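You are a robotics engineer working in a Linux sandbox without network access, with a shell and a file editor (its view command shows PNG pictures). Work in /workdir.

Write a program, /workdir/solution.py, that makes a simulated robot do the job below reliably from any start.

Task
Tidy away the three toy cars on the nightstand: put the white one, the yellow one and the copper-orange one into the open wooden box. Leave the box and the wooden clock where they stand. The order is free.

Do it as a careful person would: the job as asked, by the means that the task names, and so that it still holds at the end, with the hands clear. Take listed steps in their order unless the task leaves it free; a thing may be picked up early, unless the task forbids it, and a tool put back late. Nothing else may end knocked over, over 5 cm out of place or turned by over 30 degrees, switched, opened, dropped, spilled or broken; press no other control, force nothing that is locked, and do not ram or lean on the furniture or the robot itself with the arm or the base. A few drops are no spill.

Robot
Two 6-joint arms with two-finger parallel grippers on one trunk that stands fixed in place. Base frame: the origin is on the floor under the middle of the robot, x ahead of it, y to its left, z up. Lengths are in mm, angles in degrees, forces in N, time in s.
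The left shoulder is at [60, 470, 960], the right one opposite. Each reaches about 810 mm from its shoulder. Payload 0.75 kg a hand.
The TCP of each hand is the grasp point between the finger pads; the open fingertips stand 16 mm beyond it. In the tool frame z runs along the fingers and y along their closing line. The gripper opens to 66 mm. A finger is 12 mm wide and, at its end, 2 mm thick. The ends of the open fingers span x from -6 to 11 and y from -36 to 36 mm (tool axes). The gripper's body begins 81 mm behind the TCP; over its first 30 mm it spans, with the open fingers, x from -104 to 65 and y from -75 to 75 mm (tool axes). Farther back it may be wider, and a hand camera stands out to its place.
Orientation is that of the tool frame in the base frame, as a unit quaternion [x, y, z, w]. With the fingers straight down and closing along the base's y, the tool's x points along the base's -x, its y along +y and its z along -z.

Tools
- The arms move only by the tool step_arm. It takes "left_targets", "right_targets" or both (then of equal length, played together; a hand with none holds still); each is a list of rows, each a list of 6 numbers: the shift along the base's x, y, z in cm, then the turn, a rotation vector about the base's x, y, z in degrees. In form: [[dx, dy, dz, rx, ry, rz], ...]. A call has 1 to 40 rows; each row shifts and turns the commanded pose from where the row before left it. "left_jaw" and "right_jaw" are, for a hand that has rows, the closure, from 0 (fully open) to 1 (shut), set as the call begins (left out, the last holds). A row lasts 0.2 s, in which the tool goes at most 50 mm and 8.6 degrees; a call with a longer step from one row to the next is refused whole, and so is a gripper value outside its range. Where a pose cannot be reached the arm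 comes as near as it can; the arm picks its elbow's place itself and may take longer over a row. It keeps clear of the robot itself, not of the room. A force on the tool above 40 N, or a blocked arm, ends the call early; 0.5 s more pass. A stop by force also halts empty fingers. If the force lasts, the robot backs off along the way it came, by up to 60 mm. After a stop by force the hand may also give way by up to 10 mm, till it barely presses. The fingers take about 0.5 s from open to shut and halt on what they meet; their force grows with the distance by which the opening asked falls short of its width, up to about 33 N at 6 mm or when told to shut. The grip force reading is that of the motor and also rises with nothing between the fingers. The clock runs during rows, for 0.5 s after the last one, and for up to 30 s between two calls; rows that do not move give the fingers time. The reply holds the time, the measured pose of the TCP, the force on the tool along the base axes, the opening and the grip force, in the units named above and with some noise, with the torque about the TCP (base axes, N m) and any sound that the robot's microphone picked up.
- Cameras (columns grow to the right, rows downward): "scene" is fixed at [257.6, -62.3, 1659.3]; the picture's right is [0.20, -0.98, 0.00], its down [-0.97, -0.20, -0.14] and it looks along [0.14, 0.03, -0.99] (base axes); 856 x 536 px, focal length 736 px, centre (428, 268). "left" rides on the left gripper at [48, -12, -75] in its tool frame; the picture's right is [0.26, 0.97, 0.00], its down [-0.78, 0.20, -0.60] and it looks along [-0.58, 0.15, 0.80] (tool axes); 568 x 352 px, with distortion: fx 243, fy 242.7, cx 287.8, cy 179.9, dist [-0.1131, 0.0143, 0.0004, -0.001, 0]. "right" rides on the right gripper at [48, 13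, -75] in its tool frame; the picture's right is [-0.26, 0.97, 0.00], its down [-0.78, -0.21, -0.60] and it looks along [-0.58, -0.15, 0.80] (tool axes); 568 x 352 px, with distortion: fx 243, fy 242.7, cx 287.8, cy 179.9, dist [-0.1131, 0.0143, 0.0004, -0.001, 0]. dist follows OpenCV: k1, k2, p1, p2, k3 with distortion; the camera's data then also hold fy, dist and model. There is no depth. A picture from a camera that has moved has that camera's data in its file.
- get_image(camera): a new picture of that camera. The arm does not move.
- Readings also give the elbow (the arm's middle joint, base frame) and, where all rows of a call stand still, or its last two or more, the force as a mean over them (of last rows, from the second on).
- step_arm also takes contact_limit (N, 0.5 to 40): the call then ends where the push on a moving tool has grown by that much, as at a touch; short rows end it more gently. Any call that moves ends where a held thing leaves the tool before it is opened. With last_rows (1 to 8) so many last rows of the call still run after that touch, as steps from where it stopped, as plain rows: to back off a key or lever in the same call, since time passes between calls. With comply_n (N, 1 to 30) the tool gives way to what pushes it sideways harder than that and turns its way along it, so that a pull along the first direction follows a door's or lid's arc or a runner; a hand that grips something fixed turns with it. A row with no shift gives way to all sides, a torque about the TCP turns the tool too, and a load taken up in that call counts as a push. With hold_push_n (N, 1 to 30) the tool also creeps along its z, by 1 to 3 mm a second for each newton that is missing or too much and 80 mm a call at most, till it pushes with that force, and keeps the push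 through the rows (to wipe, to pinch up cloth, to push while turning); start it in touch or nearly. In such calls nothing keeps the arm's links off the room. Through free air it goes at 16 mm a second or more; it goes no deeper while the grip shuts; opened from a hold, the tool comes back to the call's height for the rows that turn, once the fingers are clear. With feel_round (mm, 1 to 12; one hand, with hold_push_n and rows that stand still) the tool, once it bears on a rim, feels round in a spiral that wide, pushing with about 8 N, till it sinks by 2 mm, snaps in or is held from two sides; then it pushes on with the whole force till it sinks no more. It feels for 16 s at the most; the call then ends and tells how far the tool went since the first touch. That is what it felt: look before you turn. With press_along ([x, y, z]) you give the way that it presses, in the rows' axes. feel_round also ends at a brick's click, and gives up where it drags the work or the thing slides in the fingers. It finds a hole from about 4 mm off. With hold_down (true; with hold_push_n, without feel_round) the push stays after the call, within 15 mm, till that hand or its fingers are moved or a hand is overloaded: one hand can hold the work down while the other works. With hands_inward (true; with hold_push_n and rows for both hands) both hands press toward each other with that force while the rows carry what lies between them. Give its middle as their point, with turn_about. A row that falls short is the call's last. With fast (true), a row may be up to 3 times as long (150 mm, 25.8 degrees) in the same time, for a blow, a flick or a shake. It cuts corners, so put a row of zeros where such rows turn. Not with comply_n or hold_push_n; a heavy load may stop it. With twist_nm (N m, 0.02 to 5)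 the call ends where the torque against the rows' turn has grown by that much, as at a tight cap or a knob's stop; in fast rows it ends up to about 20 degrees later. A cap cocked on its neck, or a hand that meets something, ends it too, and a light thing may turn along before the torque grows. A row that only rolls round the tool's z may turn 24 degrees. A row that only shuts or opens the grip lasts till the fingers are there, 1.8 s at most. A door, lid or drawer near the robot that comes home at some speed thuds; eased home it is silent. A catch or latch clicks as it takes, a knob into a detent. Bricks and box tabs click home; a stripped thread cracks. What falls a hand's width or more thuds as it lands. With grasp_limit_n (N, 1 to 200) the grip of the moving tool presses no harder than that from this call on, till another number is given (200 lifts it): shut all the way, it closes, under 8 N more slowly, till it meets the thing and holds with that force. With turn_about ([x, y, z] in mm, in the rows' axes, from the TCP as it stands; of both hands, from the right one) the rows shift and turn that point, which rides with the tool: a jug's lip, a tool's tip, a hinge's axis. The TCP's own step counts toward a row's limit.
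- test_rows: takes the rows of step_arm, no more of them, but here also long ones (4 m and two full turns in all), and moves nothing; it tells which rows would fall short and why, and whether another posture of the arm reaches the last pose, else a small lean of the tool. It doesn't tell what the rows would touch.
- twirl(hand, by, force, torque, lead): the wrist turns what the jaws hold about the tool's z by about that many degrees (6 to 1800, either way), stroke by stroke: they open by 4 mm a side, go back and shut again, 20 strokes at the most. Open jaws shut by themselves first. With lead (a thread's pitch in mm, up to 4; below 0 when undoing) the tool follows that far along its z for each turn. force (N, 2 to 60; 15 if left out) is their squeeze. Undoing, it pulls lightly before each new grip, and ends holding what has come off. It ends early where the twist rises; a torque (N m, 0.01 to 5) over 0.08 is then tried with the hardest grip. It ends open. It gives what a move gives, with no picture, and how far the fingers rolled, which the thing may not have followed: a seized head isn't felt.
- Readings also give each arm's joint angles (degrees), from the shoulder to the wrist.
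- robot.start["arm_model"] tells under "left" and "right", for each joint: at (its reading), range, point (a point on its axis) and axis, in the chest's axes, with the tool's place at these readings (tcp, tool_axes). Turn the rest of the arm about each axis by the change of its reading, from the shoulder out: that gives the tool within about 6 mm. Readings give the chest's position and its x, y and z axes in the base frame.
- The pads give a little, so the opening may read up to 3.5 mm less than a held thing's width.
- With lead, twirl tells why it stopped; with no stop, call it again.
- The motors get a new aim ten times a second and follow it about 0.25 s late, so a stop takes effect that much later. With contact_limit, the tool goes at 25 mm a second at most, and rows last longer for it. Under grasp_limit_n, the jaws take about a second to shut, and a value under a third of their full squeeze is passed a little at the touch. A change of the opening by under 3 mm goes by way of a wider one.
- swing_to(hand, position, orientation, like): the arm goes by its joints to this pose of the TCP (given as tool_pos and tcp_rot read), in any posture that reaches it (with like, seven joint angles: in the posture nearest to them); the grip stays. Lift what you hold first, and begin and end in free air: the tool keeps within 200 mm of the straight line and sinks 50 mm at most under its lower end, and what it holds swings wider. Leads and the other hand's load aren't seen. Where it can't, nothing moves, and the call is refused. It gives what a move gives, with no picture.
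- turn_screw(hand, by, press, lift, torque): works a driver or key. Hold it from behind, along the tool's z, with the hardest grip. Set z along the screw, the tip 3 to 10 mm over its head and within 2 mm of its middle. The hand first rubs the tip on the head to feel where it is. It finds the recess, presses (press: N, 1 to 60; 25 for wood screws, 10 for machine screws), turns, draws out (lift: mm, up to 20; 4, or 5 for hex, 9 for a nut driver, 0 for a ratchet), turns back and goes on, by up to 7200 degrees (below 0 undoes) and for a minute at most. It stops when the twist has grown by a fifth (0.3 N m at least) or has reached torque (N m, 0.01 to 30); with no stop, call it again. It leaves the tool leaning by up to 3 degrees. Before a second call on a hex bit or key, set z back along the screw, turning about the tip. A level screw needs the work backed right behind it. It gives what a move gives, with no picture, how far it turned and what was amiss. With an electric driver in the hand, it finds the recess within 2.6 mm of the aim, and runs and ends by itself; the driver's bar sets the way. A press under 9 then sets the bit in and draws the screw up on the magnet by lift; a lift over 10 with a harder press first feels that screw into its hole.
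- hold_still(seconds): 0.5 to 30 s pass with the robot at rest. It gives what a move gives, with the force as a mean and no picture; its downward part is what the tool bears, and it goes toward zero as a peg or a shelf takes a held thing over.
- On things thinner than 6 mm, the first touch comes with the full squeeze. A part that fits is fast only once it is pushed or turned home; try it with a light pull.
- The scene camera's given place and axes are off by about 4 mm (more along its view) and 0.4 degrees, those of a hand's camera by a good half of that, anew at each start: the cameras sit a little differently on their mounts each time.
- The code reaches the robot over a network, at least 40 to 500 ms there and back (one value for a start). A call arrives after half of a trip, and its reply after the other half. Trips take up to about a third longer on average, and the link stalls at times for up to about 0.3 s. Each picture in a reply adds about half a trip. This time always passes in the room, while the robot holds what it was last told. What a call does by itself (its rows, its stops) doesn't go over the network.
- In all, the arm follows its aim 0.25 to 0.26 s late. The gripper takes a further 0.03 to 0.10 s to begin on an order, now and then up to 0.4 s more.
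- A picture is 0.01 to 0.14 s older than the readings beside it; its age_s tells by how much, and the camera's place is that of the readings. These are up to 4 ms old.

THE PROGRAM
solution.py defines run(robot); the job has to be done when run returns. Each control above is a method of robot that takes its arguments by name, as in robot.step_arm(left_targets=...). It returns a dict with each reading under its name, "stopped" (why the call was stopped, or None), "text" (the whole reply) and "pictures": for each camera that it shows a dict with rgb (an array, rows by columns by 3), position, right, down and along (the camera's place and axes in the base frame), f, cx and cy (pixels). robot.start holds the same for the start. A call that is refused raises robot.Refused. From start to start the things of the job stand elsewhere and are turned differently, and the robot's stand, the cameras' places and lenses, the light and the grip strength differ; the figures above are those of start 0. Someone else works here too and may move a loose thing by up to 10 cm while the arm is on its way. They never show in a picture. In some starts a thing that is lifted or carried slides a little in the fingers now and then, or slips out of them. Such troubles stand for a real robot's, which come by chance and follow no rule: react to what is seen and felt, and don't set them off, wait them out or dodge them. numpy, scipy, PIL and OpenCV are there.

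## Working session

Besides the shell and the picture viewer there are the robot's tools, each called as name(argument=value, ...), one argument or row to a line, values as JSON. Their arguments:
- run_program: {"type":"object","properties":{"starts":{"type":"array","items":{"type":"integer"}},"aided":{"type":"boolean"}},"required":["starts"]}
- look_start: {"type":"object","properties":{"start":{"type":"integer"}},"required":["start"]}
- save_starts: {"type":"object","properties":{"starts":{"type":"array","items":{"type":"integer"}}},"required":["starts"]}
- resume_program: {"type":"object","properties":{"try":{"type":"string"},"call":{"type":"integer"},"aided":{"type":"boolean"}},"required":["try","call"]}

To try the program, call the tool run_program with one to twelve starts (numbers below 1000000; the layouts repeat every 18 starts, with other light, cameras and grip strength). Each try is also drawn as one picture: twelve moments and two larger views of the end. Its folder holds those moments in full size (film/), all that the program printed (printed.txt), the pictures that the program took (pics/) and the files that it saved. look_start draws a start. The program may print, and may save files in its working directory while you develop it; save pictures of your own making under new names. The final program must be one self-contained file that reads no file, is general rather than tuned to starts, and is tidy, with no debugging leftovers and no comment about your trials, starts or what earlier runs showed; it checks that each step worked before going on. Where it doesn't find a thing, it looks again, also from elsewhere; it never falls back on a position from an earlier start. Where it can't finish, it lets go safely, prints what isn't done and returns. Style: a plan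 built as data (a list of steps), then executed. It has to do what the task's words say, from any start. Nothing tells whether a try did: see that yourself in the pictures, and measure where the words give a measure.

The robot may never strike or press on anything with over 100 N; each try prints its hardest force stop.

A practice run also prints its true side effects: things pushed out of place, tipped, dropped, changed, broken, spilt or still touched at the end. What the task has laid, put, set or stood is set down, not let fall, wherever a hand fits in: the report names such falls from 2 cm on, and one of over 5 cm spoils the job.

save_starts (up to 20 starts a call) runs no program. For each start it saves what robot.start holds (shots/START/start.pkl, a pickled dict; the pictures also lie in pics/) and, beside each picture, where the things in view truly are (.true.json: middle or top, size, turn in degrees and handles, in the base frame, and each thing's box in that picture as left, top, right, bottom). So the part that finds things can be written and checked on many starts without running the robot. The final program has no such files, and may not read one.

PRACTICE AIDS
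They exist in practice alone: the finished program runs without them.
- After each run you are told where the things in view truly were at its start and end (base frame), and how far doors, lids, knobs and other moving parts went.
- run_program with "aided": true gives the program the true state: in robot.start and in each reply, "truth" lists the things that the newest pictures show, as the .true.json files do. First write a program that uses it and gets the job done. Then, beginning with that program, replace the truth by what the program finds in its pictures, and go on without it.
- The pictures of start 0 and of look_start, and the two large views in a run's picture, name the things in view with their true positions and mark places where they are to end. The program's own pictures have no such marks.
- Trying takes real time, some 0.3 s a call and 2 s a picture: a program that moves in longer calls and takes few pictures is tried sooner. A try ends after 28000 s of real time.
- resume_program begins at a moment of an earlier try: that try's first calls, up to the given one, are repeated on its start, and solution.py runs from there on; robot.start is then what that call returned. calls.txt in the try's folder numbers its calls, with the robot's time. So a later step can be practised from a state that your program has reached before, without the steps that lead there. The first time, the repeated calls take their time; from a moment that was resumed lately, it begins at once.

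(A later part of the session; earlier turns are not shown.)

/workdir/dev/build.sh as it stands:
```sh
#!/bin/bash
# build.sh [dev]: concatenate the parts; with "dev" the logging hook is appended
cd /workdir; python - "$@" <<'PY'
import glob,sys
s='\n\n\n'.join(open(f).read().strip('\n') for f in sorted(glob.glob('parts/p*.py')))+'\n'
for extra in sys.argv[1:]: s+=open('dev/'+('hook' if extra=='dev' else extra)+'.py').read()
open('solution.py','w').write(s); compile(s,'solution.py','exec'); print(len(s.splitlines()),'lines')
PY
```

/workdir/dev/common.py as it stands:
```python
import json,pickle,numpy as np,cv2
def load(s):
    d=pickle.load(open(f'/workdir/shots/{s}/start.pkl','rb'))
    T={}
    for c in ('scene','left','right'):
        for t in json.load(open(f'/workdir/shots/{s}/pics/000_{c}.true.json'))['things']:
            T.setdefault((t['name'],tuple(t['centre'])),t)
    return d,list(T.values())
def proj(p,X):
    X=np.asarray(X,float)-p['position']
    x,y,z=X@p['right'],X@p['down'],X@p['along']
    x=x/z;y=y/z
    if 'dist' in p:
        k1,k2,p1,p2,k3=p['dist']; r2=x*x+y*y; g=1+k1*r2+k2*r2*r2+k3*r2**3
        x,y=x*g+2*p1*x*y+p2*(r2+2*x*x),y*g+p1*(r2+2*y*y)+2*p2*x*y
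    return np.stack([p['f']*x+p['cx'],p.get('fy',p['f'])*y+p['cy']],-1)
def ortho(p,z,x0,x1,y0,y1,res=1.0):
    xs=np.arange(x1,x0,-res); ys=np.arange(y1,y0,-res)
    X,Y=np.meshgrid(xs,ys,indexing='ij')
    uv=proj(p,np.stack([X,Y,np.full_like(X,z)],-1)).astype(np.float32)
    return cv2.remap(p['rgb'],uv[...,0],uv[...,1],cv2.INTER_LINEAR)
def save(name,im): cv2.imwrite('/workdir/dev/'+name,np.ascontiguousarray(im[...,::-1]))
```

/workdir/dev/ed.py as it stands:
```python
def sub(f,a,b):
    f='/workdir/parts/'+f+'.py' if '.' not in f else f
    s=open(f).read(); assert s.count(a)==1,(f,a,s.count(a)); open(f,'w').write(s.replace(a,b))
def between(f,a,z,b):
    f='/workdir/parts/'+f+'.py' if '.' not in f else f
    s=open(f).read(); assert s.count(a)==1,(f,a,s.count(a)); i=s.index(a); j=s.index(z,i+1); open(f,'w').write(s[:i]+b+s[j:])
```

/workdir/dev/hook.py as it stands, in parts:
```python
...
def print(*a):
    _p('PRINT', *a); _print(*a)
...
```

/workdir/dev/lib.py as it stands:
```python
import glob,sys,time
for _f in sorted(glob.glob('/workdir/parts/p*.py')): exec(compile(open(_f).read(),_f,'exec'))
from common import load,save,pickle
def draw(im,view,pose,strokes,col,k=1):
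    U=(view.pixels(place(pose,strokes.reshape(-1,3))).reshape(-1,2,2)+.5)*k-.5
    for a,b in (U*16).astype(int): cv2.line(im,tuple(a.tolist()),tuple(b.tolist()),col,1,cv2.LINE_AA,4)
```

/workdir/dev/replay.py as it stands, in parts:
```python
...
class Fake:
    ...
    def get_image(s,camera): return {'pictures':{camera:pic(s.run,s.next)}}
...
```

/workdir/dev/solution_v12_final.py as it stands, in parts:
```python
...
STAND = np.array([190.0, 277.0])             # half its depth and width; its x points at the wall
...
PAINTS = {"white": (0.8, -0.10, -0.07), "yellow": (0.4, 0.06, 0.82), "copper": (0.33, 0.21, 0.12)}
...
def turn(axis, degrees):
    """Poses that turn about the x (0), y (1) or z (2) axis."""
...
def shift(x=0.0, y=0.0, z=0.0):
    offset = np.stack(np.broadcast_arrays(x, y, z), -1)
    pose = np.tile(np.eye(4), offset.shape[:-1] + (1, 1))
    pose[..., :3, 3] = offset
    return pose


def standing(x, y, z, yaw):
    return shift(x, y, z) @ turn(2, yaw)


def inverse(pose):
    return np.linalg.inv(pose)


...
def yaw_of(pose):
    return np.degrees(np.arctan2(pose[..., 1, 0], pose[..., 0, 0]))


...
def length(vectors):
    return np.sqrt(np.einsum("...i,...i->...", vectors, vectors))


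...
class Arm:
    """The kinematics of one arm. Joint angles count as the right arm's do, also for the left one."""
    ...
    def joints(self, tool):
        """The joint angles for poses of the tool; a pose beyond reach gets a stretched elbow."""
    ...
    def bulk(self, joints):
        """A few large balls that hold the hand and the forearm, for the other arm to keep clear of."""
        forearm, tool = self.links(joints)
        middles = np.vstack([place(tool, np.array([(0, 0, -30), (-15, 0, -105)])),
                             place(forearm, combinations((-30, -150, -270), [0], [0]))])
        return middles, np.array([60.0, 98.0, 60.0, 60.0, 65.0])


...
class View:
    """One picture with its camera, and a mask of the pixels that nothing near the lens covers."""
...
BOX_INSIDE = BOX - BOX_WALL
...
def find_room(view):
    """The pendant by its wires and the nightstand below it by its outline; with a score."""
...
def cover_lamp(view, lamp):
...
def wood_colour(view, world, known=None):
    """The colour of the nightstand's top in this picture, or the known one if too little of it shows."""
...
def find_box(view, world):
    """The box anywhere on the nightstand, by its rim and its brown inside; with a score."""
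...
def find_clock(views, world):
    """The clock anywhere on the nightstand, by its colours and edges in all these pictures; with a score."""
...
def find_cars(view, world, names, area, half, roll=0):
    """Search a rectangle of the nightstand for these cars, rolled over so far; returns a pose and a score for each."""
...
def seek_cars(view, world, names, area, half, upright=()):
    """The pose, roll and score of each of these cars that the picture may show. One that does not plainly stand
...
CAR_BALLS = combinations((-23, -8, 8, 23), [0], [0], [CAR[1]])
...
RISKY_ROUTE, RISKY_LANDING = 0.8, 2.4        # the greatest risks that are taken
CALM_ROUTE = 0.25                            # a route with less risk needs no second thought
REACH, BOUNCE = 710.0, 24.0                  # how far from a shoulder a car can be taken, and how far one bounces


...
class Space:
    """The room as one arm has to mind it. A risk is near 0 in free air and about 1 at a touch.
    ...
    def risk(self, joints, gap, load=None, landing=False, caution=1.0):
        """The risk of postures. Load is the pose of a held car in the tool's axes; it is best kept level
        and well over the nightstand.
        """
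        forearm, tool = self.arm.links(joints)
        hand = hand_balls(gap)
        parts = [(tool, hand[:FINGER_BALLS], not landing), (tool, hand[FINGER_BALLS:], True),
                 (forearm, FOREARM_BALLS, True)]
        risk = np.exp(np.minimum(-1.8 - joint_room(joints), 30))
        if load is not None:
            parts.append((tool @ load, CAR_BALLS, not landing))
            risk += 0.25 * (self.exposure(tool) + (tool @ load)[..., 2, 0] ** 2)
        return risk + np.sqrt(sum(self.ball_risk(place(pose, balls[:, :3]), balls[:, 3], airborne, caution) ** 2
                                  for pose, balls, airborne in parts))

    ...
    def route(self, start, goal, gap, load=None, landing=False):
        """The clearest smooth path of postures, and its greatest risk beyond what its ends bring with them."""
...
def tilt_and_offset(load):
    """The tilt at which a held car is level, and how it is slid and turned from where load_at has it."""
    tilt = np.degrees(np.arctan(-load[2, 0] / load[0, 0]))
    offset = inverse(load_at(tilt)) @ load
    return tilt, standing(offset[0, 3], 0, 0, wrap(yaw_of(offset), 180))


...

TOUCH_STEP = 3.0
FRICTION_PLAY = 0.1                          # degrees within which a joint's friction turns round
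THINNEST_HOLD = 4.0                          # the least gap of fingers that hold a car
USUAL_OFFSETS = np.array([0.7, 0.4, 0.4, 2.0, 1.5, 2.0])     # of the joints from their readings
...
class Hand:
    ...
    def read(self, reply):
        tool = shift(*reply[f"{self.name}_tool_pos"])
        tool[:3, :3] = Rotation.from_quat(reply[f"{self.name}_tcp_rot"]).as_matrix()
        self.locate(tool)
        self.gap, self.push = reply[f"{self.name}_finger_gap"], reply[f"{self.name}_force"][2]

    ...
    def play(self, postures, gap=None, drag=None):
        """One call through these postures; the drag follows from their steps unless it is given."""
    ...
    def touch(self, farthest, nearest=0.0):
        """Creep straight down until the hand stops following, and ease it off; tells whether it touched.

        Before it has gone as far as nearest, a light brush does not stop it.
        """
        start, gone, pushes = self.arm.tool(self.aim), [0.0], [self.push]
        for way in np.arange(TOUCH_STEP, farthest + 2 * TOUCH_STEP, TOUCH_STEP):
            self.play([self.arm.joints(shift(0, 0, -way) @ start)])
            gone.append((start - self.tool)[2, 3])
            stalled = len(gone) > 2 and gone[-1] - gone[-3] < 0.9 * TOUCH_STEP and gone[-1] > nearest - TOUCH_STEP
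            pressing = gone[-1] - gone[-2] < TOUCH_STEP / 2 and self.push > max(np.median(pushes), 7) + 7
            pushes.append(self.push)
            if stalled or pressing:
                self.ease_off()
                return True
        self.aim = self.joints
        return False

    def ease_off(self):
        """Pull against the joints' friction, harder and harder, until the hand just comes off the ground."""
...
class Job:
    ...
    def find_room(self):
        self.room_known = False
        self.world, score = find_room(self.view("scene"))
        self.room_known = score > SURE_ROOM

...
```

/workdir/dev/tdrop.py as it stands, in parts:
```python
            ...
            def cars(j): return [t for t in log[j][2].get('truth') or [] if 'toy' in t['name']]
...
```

```bash
cd /workdir/dev; cat sheet2.py; python - <<'E'
import cv2,numpy as np
ims=[]
for n in '120_right 143_scene 169_right 188_right 193_scene 230_scene 259_right 262_right 294_scene 319_right 334_right 339_scene'.split():
    im=cv2.imread(f'/workdir/runs/037_start305/pics/{n}.png')
    if 'scene' in n: im=im[90:442,140:708].copy()
    cv2.putText(im,n,(5,15),0,.5,(0,255,0)); ims.append(im)
cv2.imwrite('z.png',np.vstack([np.hstack(ims[i:i+3]) for i in range(0,12,3)]))
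E
```

```text
import cv2,json,numpy as np,sys
run=sys.argv[1]; ims=[]
for f in sys.argv[2:]:
    im=cv2.resize(cv2.imread(f'/workdir/runs/{run}/pics/{f}.png'),(568,352)); cv2.putText(im,f,(5,20),0,0.7,(0,255,255),2); ims.append(im)
while len(ims)%3: ims.append(ims[0]*0)
cv2.imwrite('/workdir/dev/z.png',np.vstack([np.hstack(ims[i:i+3]) for i in range(0,len(ims),3)]))
```

View /workdir/dev/z.png

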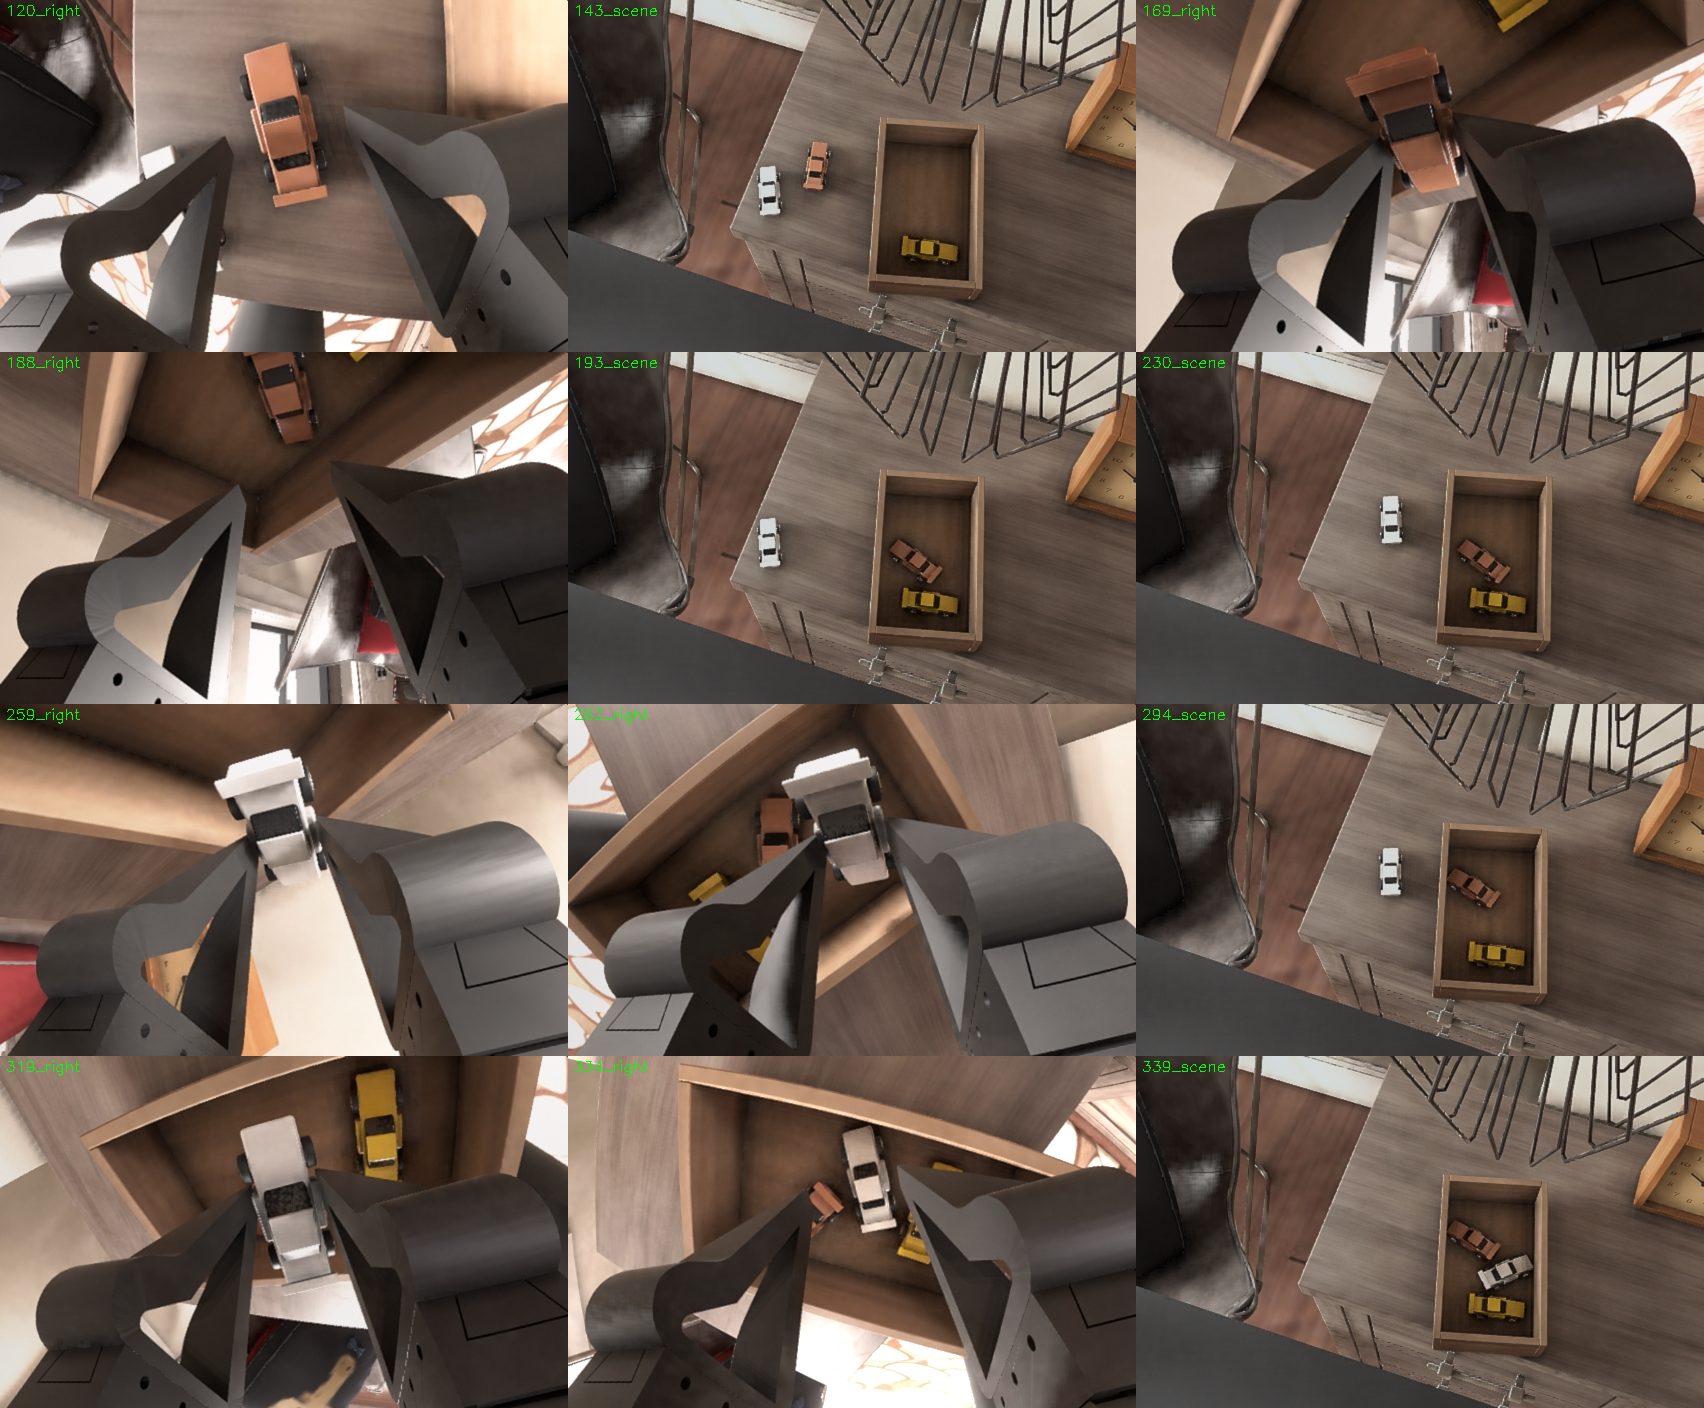

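```bash
cd /workdir/dev; cat > probe2.py <<'E'

def run(robot):
    s=robot.start
    print({k:s[k] for k in s if k.startswith('right_')})
    r=robot.get_image(camera='right')
    print([(t['name'],t['centre'],t.get('yaw')) for t in r.get('truth',[]) if 'car' in t['name'] or 'box' in t['name']])
    robot.get_image(camera='scene')
E
./build.sh probe2
```

```text
1950 lines
```

resume_program(
  try="037_start305",
  call=233,
  aided=true,
)

```text
start 305: the program ran to its end; ended at 450 s after 2 calls; force stops 0; side effects: car white is still touched; picture: runs/040_start305/film.png
truly, at the start (base frame, mm): toy car middle [339.0, 64.0, 703.0], turned 25.0 degrees; wooden box middle [374.0, -148.0, 724.0], turned -76.0 degrees; toy car middle [430.0, 44.0, 703.0], turned 63.0 degrees; toy car middle [445.0, -299.0, 703.0], turned 47.0 degrees; front wheel middle [358.0, 73.0, 697.0], turned to 0.0 degrees (shut 0.0, open 360.0); rear wheel middle [320.0, 55.0, 697.0], turned to 0.0 degrees (shut 0.0, open 360.0); front wheel middle [440.0, 63.0, 697.0], turned to -0.0 degrees (shut 0.0, open 360.0); rear wheel middle [420.0, 25.0, 697.0], turned to -0.0 degrees (shut 0.0, open 360.0); cage pendant middle [470.0, -130.0, 1248.0], turned -90.0 degrees; rear wheel middle [431.0, -314.0, 697.0], turned to 0.0 degrees (shut 0.0, open 360.0); front wheel middle [459.0, -284.0, 697.0], turned to 0.0 degrees (shut 0.0, open 360.0); wooden clock middle [561.0, -372.0, 791.0], turned -90.0 degrees
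truly, at the end (base frame, mm): toy car middle [417.0, -143.0, 786.0], turned -85.0 degrees; wooden box middle [375.0, -148.0, 724.0], turned -76.0 degrees; toy car middle [374.0, -132.0, 711.0], turned 68.0 degrees; toy car middle [326.0, -169.0, 711.0], turned -78.0 degrees; rear wheel middle [417.0, -124.0, 796.0], turned to 63.4 degrees (shut 0.0, open 360.0); front wheel middle [420.0, -155.0, 768.0], turned to 83.3 degrees (shut 0.0, open 360.0); rear wheel middle [367.0, -152.0, 705.0], turned to -56.3 degrees (shut 0.0, open 360.0); front wheel middle [382.0, -113.0, 705.0], turned to 134.1 degrees (shut 0.0, open 360.0); rear wheel middle [321.0, -148.0, 705.0], turned to -892.0 degrees (shut 0.0, open 360.0); front wheel middle [330.0, -190.0, 705.0], turned to -896.0 degrees (shut 0.0, open 360.0); wooden clock middle [561.0, -372.0, 791.0], turned -90.0 degrees; top nightstand drawer middle [417.0, -179.0, 523.0], slid to -0.0 (shut 0.0, open 250.0); cage pendant middle [470.0, -130.0, 1248.0], turned -90.0 degrees
truly, parts that move: front wheel turns from 0 (shut) to 360 (open) degrees: 0 at the start, 0 to 0 on the way, 0 at the end; rear wheel turns from 0 (shut) to 360 (open) degrees: 0 at the start, 0 to 0 on the way, 0 at the end; front wheel turns from 0 (shut) to 360 (open) degrees: -0 at the start, -0 to -0 on the way, -0 at the end; rear wheel turns from 0 (shut) to 360 (open) degrees: -0 at the start, -0 to -0 on the way, -0 at the end; rear wheel turns from 0 (shut) to 360 (open) degrees: 0 at the start, 0 to 0 on the way, 0 at the end; front wheel turns from 0 (shut) to 360 (open) degrees: 0 at the start, 0 to 0 on the way, 0 at the end; top nightstand drawer slides from 0 (shut) to 250 (open) mm: -0 at the start, -0 to -0 on the way, -0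 at the end; front wheel turns from 0 (shut) to 360 (open) degrees: -146.2 at the start, -146.2 to -146.2 on the way, -146.2 at the end
{'right_tool_pos': [408.1, -140.0, 796.3], 'right_tcp_rot': [0.683, 0.691, 0.237, -0.02], 'right_force': [-11.1, -8.0, 5.7], 'right_wrist_torque': [-0.29, 0.3, 0.08], 'right_finger_gap': 26.7, 'right_grip_force': 27.4, 'right_joint angles': [41.9, 27.3, 0.0, 111.5, 15.3, 14.4, 117.3], 'right_elbow': [202.3, -341.8, 1198.6]}
[('toy car', [417.0, -143.0, 786.0], -85.0), ('wooden box', [375.0, -148.0, 724.0], -76.0), ('toy car', [374.0, -132.0, 711.0], 68.0), ('toy car', [326.0, -169.0, 711.0], -78.0)]
```

resume_program(
  try="037_start305",
  call=235,
  aided=true,
)

```text
start 305: the program ran to its end; ended at 456 s after 2 calls; force stops 0; side effects: car white is still touched; picture: runs/041_start305/film.png
truly, at the start (base frame, mm): toy car middle [339.0, 64.0, 703.0], turned 25.0 degrees; wooden box middle [374.0, -148.0, 724.0], turned -76.0 degrees; toy car middle [430.0, 44.0, 703.0], turned 63.0 degrees; toy car middle [445.0, -299.0, 703.0], turned 47.0 degrees; front wheel middle [358.0, 73.0, 697.0], turned to 0.0 degrees (shut 0.0, open 360.0); rear wheel middle [320.0, 55.0, 697.0], turned to 0.0 degrees (shut 0.0, open 360.0); front wheel middle [440.0, 63.0, 697.0], turned to -0.0 degrees (shut 0.0, open 360.0); rear wheel middle [420.0, 25.0, 697.0], turned to -0.0 degrees (shut 0.0, open 360.0); cage pendant middle [470.0, -130.0, 1248.0], turned -90.0 degrees; rear wheel middle [431.0, -314.0, 697.0], turned to 0.0 degrees (shut 0.0, open 360.0); front wheel middle [459.0, -284.0, 697.0], turned to 0.0 degrees (shut 0.0, open 360.0); wooden clock middle [561.0, -372.0, 791.0], turned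 -90.0 degrees
truly, at the end (base frame, mm): toy car middle [422.0, -139.0, 789.0], turned -90.0 degrees; wooden box middle [375.0, -148.0, 724.0], turned -76.0 degrees; toy car middle [374.0, -132.0, 711.0], turned 68.0 degrees; toy car middle [326.0, -169.0, 711.0], turned -78.0 degrees; rear wheel middle [424.0, -120.0, 799.0], turned to 63.4 degrees (shut 0.0, open 360.0); front wheel middle [424.0, -151.0, 772.0], turned to 83.3 degrees (shut 0.0, open 360.0); front wheel middle [382.0, -113.0, 705.0], turned to 134.1 degrees (shut 0.0, open 360.0); rear wheel middle [367.0, -152.0, 705.0], turned to -56.3 degrees (shut 0.0, open 360.0); rear wheel middle [321.0, -148.0, 705.0], turned to -892.0 degrees (shut 0.0, open 360.0); front wheel middle [330.0, -190.0, 705.0], turned to -896.0 degrees (shut 0.0, open 360.0); wooden clock middle [561.0, -372.0, 791.0], turned -90.0 degrees; top nightstand drawer middle [417.0, -179.0, 523.0], slid to -0.0 (shut 0.0, open 250.0); cage pendant middle [470.0, -130.0, 1248.0], turned -90.0 degrees
truly, parts that move: front wheel turns from 0 (shut) to 360 (open) degrees: 0 at the start, 0 to 0 on the way, 0 at the end; rear wheel turns from 0 (shut) to 360 (open) degrees: 0 at the start, 0 to 0 on the way, 0 at the end; front wheel turns from 0 (shut) to 360 (open) degrees: -0 at the start, -0 to -0 on the way, -0 at the end; rear wheel turns from 0 (shut) to 360 (open) degrees: -0 at the start, -0 to -0 on the way, -0 at the end; rear wheel turns from 0 (shut) to 360 (open) degrees: 0 at the start, 0 to 0 on the way, 0 at the end; front wheel turns from 0 (shut) to 360 (open) degrees: 0 at the start, 0 to 0 on the way, 0 at the end; rear wheel turns from 0 (shut) to 360 (open) degrees: 63.4 at the start, 63.4 to 63.4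 on the way, 63.4 at the end; front wheel turns from 0 (shut) to 360 (open) degrees: 83.3 at the start, 83.3 to 83.3 on the way, 83.3 at the end
{'right_tool_pos': [413.2, -135.0, 800.2], 'right_tcp_rot': [0.707, 0.667, 0.233, -0.016], 'right_force': [-2.3, -1.3, -7.7], 'right_wrist_torque': [-0.28, 0.35, -0.02], 'right_finger_gap': 26.7, 'right_grip_force': 27.4, 'right_joint angles': [42.6, 27.7, 0.0, 109.4, 7.4, 16.0, 129.2], 'right_elbow': [201.3, -338.8, 1197.6]}
[('toy car', [422.0, -139.0, 789.0], -90.0), ('wooden box', [375.0, -148.0, 724.0], -76.0), ('toy car', [374.0, -132.0, 711.0], 68.0), ('toy car', [326.0, -169.0, 711.0], -78.0)]
```

```bash
cd /workdir/dev; ./build.sh; md5sum ../solution.py
```

```text
1943 lines
b6542a59892cf9ddbffc21a4df8d4aac  ../solution.py
```

```bash
cd /workdir/dev; export OMP_NUM_THREADS=1 OPENBLAS_NUM_THREADS=1; cat > t305.py <<'E'
from lib import *
import json
np.set_printoptions(suppress=True,linewidth=200,precision=2)
def pic(n,run='037_start305'):
    p=json.load(open(f'/workdir/runs/{run}/pics/{n}.json')); p['rgb']=cv2.imread(f'/workdir/runs/{run}/pics/{n}.png')[...,::-1]; return p
d,T=load(17)
v=View(pic('230_scene')); w,sc=find_room(v); cover_lamp(v,w.lamp); v.wood=wood_colour(v,w); w.box,_=find_box(v,w); w.clock,_=find_clock([v],w)
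for n,(p,r,s) in seek_cars(v,w,list(PAINTS),w.stand,STAND,list(PAINTS)).items(): w.cars[n]=p; w.rolls[n]=r; print(n,p[:3,3],yaw_of(p),s)
print('lamp',w.lamp[:3,3],'box',w.box[:3,3])
drift=np.append(w.box[:2,3]-[375,-148],0)
A=Arm('right',d); Lf=Arm('left',d); A.drift=drift
def tool(p,q):
    t=shift(*(p+drift)); t[:3,:3]=Rotation.from_quat(q).as_matrix(); return t
t0=tool(np.array([413.2,-135,800.2]),[0.707,0.667,0.233,-0.016]); t1=tool(np.array([419,-133.5,736.8]),[0.719,0.677,0.159,-0.013])
car=standing(*(np.array([422,-139,787])+drift-[7,-3,0]),-90)@turn(1,41); ld=inverse(t0)@car; print('tilt',tilt_and_offset(ld)[0])
sp=Space(w,A,Lf.bulk(np.array([0,-15,125,0,75,0.])),{'white'},[])
for up in (0,8):
    path,risk=sp.route(A.joints(shift(7,-3,0)@t0),A.joints(shift(7,-3,up)@t1),26.7,ld,True); print(risk)
    print(np.column_stack([A.tool(path)[::16,:3,3]-drift,path[::16],sp.risk(path[::16],26.7,ld,True)]))
for n in ('259_right','262_right'):
    v=View(pic(n)); v.pose=shift(*drift)@v.pose; v.wood=wood_colour(v,w); print(n,v.wood,{c:(p[:3,3] if p is not None else p,s) for c,(p,s) in find_cars(v,w,['copper','yellow'],w.box,BOX_INSIDE).items()})
E
python t305.py
```

```text
white [404.05   7.29 701.  ] 21.142955721765766 0.7647074568812385
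yellow [ 334.74 -166.25  709.  ] -79.10201126602573 0.718190869108595
copper [ 383.22 -131.93  709.  ] 68.10612824594811 0.6158630728520716
lamp [ 477.03 -131.9    -0.11] box [ 384.43 -146.92  690.87]
tilt 19.54331415153927
0.0985220990210494
[[ 420.2  -138.    800.2    41.62   28.12  108.6     9.02   16.56  126.91    0.43]
 [ 388.88 -147.4   769.03   43.92   30.04  111.45    4.     17.35  111.31    0.11]
 [ 383.17 -147.58  763.2    44.75   30.59  111.74    1.35   17.36  104.11    0.08]
 [ 383.21 -146.48  761.39   45.08   30.97  111.49   -0.45   17.29  100.07    0.07]
 [ 385.5  -145.48  759.87   45.12   31.45  110.98   -1.67   17.23   98.16    0.07]
 [ 389.41 -144.54  757.98   44.94   32.1   110.24   -2.34   17.16   98.15    0.07]
 [ 394.93 -143.51  755.64   44.57   32.94  109.24   -2.46   17.07   99.9     0.08]
 [ 401.61 -142.56  752.58   44.03   33.99  107.99   -2.06   17.07  103.27    0.09]
 [ 408.3  -142.08  748.1    43.4    35.29  106.47   -1.06   17.45  108.28    0.11]
 [ 414.94 -141.69  741.55   42.64   37.04  104.29    0.94   18.8   116.03    0.13]]
0.07997385249893044
[[ 420.2  -138.    800.2    41.62   28.12  108.6     9.02   16.56  126.91    0.43]
 [ 390.18 -147.33  769.43   43.76   30.07  111.31    4.46   17.33  112.79    0.11]
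 [ 384.48 -147.63  763.3    44.54   30.66  111.6     2.03   17.34  106.22    0.09]
 [ 384.4  -146.56  761.35   44.86   31.05  111.36    0.36   17.26  102.48    0.08]
 [ 386.45 -145.54  759.85   44.92   31.51  110.88   -0.8    17.2   100.69    0.08]
 [ 389.91 -144.63  758.05   44.78   32.12  110.19   -1.45   17.15  100.66    0.08]
 [ 394.7  -143.7   755.86   44.46   32.88  109.29   -1.6    17.13  102.28    0.08]
 [ 400.46 -142.92  753.12   44.     33.82  108.14   -1.27   17.25  105.4     0.1 ]
 [ 406.25 -142.68  749.25   43.43   34.96  106.72   -0.39   17.84  110.05    0.11]
 [ 412.45 -142.47  744.18   42.71   36.47  104.61    1.34   19.47  117.25    0.13]]
259_right [4.59 0.15 0.11] {'copper': (array([ 392.09, -165.02,  709.  ]), np.float64(0.2735621682504501)), 'yellow': (array([ 391.86, -164.97,  709.  ]), np.float64(0.0))}
262_right [4.63 0.09 0.06] {'copper': (array([ 360.51, -105.22,  709.  ]), np.float64(0.3064930470818381)), 'yellow': (array([ 338.48, -163.64,  709.  ]), np.float64(0.2172822394542084))}
```

```bash
cd /workdir/dev; export OMP_NUM_THREADS=1 OPENBLAS_NUM_THREADS=1; cat > ttouch.py <<'E'
from lib import *
import os
if not os.path.exists('touches.pkl'):
    S=[]
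    for f in sorted(glob.glob('/workdir/runs/0[123]*/log.pkl')):
        if int(f.split('/')[3][:3])<17: continue
        L=pickle.load(open(f,'rb')); cur=None; last={}
        for n,kw,r in L:
            h='left' if 'left_targets' in kw else 'right'
            one=n=='step_arm' and len(kw[h+'_targets'])==1 and kw[h+'_targets'][0][2]<-0.1
            if one:
                if cur is None: cur=[last[h]]; S.append((f.split('/')[3],kw['step'],cur))
                cur.append((r[h+'_tool_pos'][2],*r[h+'_force']))
            else: cur=None
            for h in('left','right'):
                if h+'_force' in r: last[h]=(r[h+'_tool_pos'][2],*r[h+'_force'])
    pickle.dump(S,open('touches.pkl','wb'))
S=pickle.load(open('touches.pkl','rb')); S=[(a,b,np.array(c)) for a,b,c in S if len(c)>2]
F=np.array([length(c[:,1:]).max() for a,b,c in S]); print(len(S),'peak total pct',np.percentile(F,[50,90,97,99,100]).round())
for lim,dz,extra in((99,1,3),(27,1.0,2.5),(25,1.0,2.5),(25,0.6,1),(25,0.5,-9),(22,0.6,1)):
    fp=[];pk=[];n=0
    for a,b,c in S:
        for i in range(2,len(c)):
            if length(c[i,1:])>lim and c[i-1,0]-c[i,0]<dz and c[i,3]>np.median(c[:i,3])+extra: break
        n+=i<len(c)-1
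        if c[i,0]-c[-1,0]>1.2: fp.append((a[4:],b,round(c[0,0]-c[i,0]),round(c[i,0]-c[-1,0],1)))
        pk.append(length(c[:i+1,1:]).max())
    print(lim,dz,extra,'earlier',n,'peak',np.percentile(pk,[90,97,99,100]).round(),'>36:',(np.array(pk)>36).sum(),'false',len(fp),[(a,b,c,float(d)) for a,b,c,d in fp[:8]])
E
python ttouch.py
```

```text
761 peak total pct [23. 31. 34. 36. 39.]
99 1 3 earlier 0 peak [31. 34. 36. 39.] >36: 7 false 0 []
27 1.0 2.5 earlier 45 peak [30. 33. 35. 38.] >36: 2 false 1 [('start404', 'set_down', 13, 1.4)]
25 1.0 2.5 earlier 68 peak [30. 33. 35. 38.] >36: 2 false 1 [('start404', 'set_down', 13, 1.4)]
25 0.6 1 earlier 58 peak [30. 33. 35. 38.] >36: 2 false 0 []
25 0.5 -9 earlier 53 peak [30. 33. 35. 38.] >36: 2 false 0 []
22 0.6 1 earlier 92 peak [30. 33. 35. 38.] >36: 2 false 0 []
```

```bash
cd /workdir/dev; python - <<'E'
from ed import *
sub('p5','''CALM_ROUTE = 0.25                            # a route with less risk needs no second thought
''','''CALM_ROUTE = 0.25                            # a route with less risk needs no second thought
DROOP = 10.0                                 # a held car may hang so much lower than it is thought to
''')
sub('p5','parts.append((tool @ load, CAR_BALLS, not landing))','parts.append((shift(0, 0, -DROOP * landing) @ tool @ load, CAR_BALLS, not landing))')
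sub('p6','''TOUCH_STEP = 3.0
''','''TOUCH_STEP = 3.0
STRAIN = 25.0                                # N; a hand that reads more than this and stands still presses no farther
''')
sub('p6','''self.gap, self.push = reply[f"{self.name}_finger_gap"], reply[f"{self.name}_force"][2]''','''self.gap, self.force = reply[f"{self.name}_finger_gap"], np.array(reply[f"{self.name}_force"])''')
between('p6','        start, gone, pushes = ','                self.ease_off()','''        start, gone, pushes = self.arm.tool(self.aim), [0.0], [self.force[2]]
        for way in np.arange(TOUCH_STEP, farthest + 2 * TOUCH_STEP, TOUCH_STEP):
            self.play([self.arm.joints(shift(0, 0, -way) @ start)])
            gone.append((start - self.tool)[2, 3])
            step, under_way = gone[-1] - gone[-2], len(gone) > 2
            stalled = under_way and gone[-1] - gone[-3] < 0.9 * TOUCH_STEP and gone[-1] > nearest - TOUCH_STEP
            strained = under_way and step < TOUCH_STEP / 6 and length(self.force) > STRAIN
            pressing = step < TOUCH_STEP / 2 and self.force[2] > max(np.median(pushes), 7) + 7
            pushes.append(self.force[2])
            if stalled or strained or pressing:
''')
E
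grep -n "\.push" ../parts/*.py; awk 'length>120' ../parts/*.py; ./build.sh dev
```

```text
2050 lines
```

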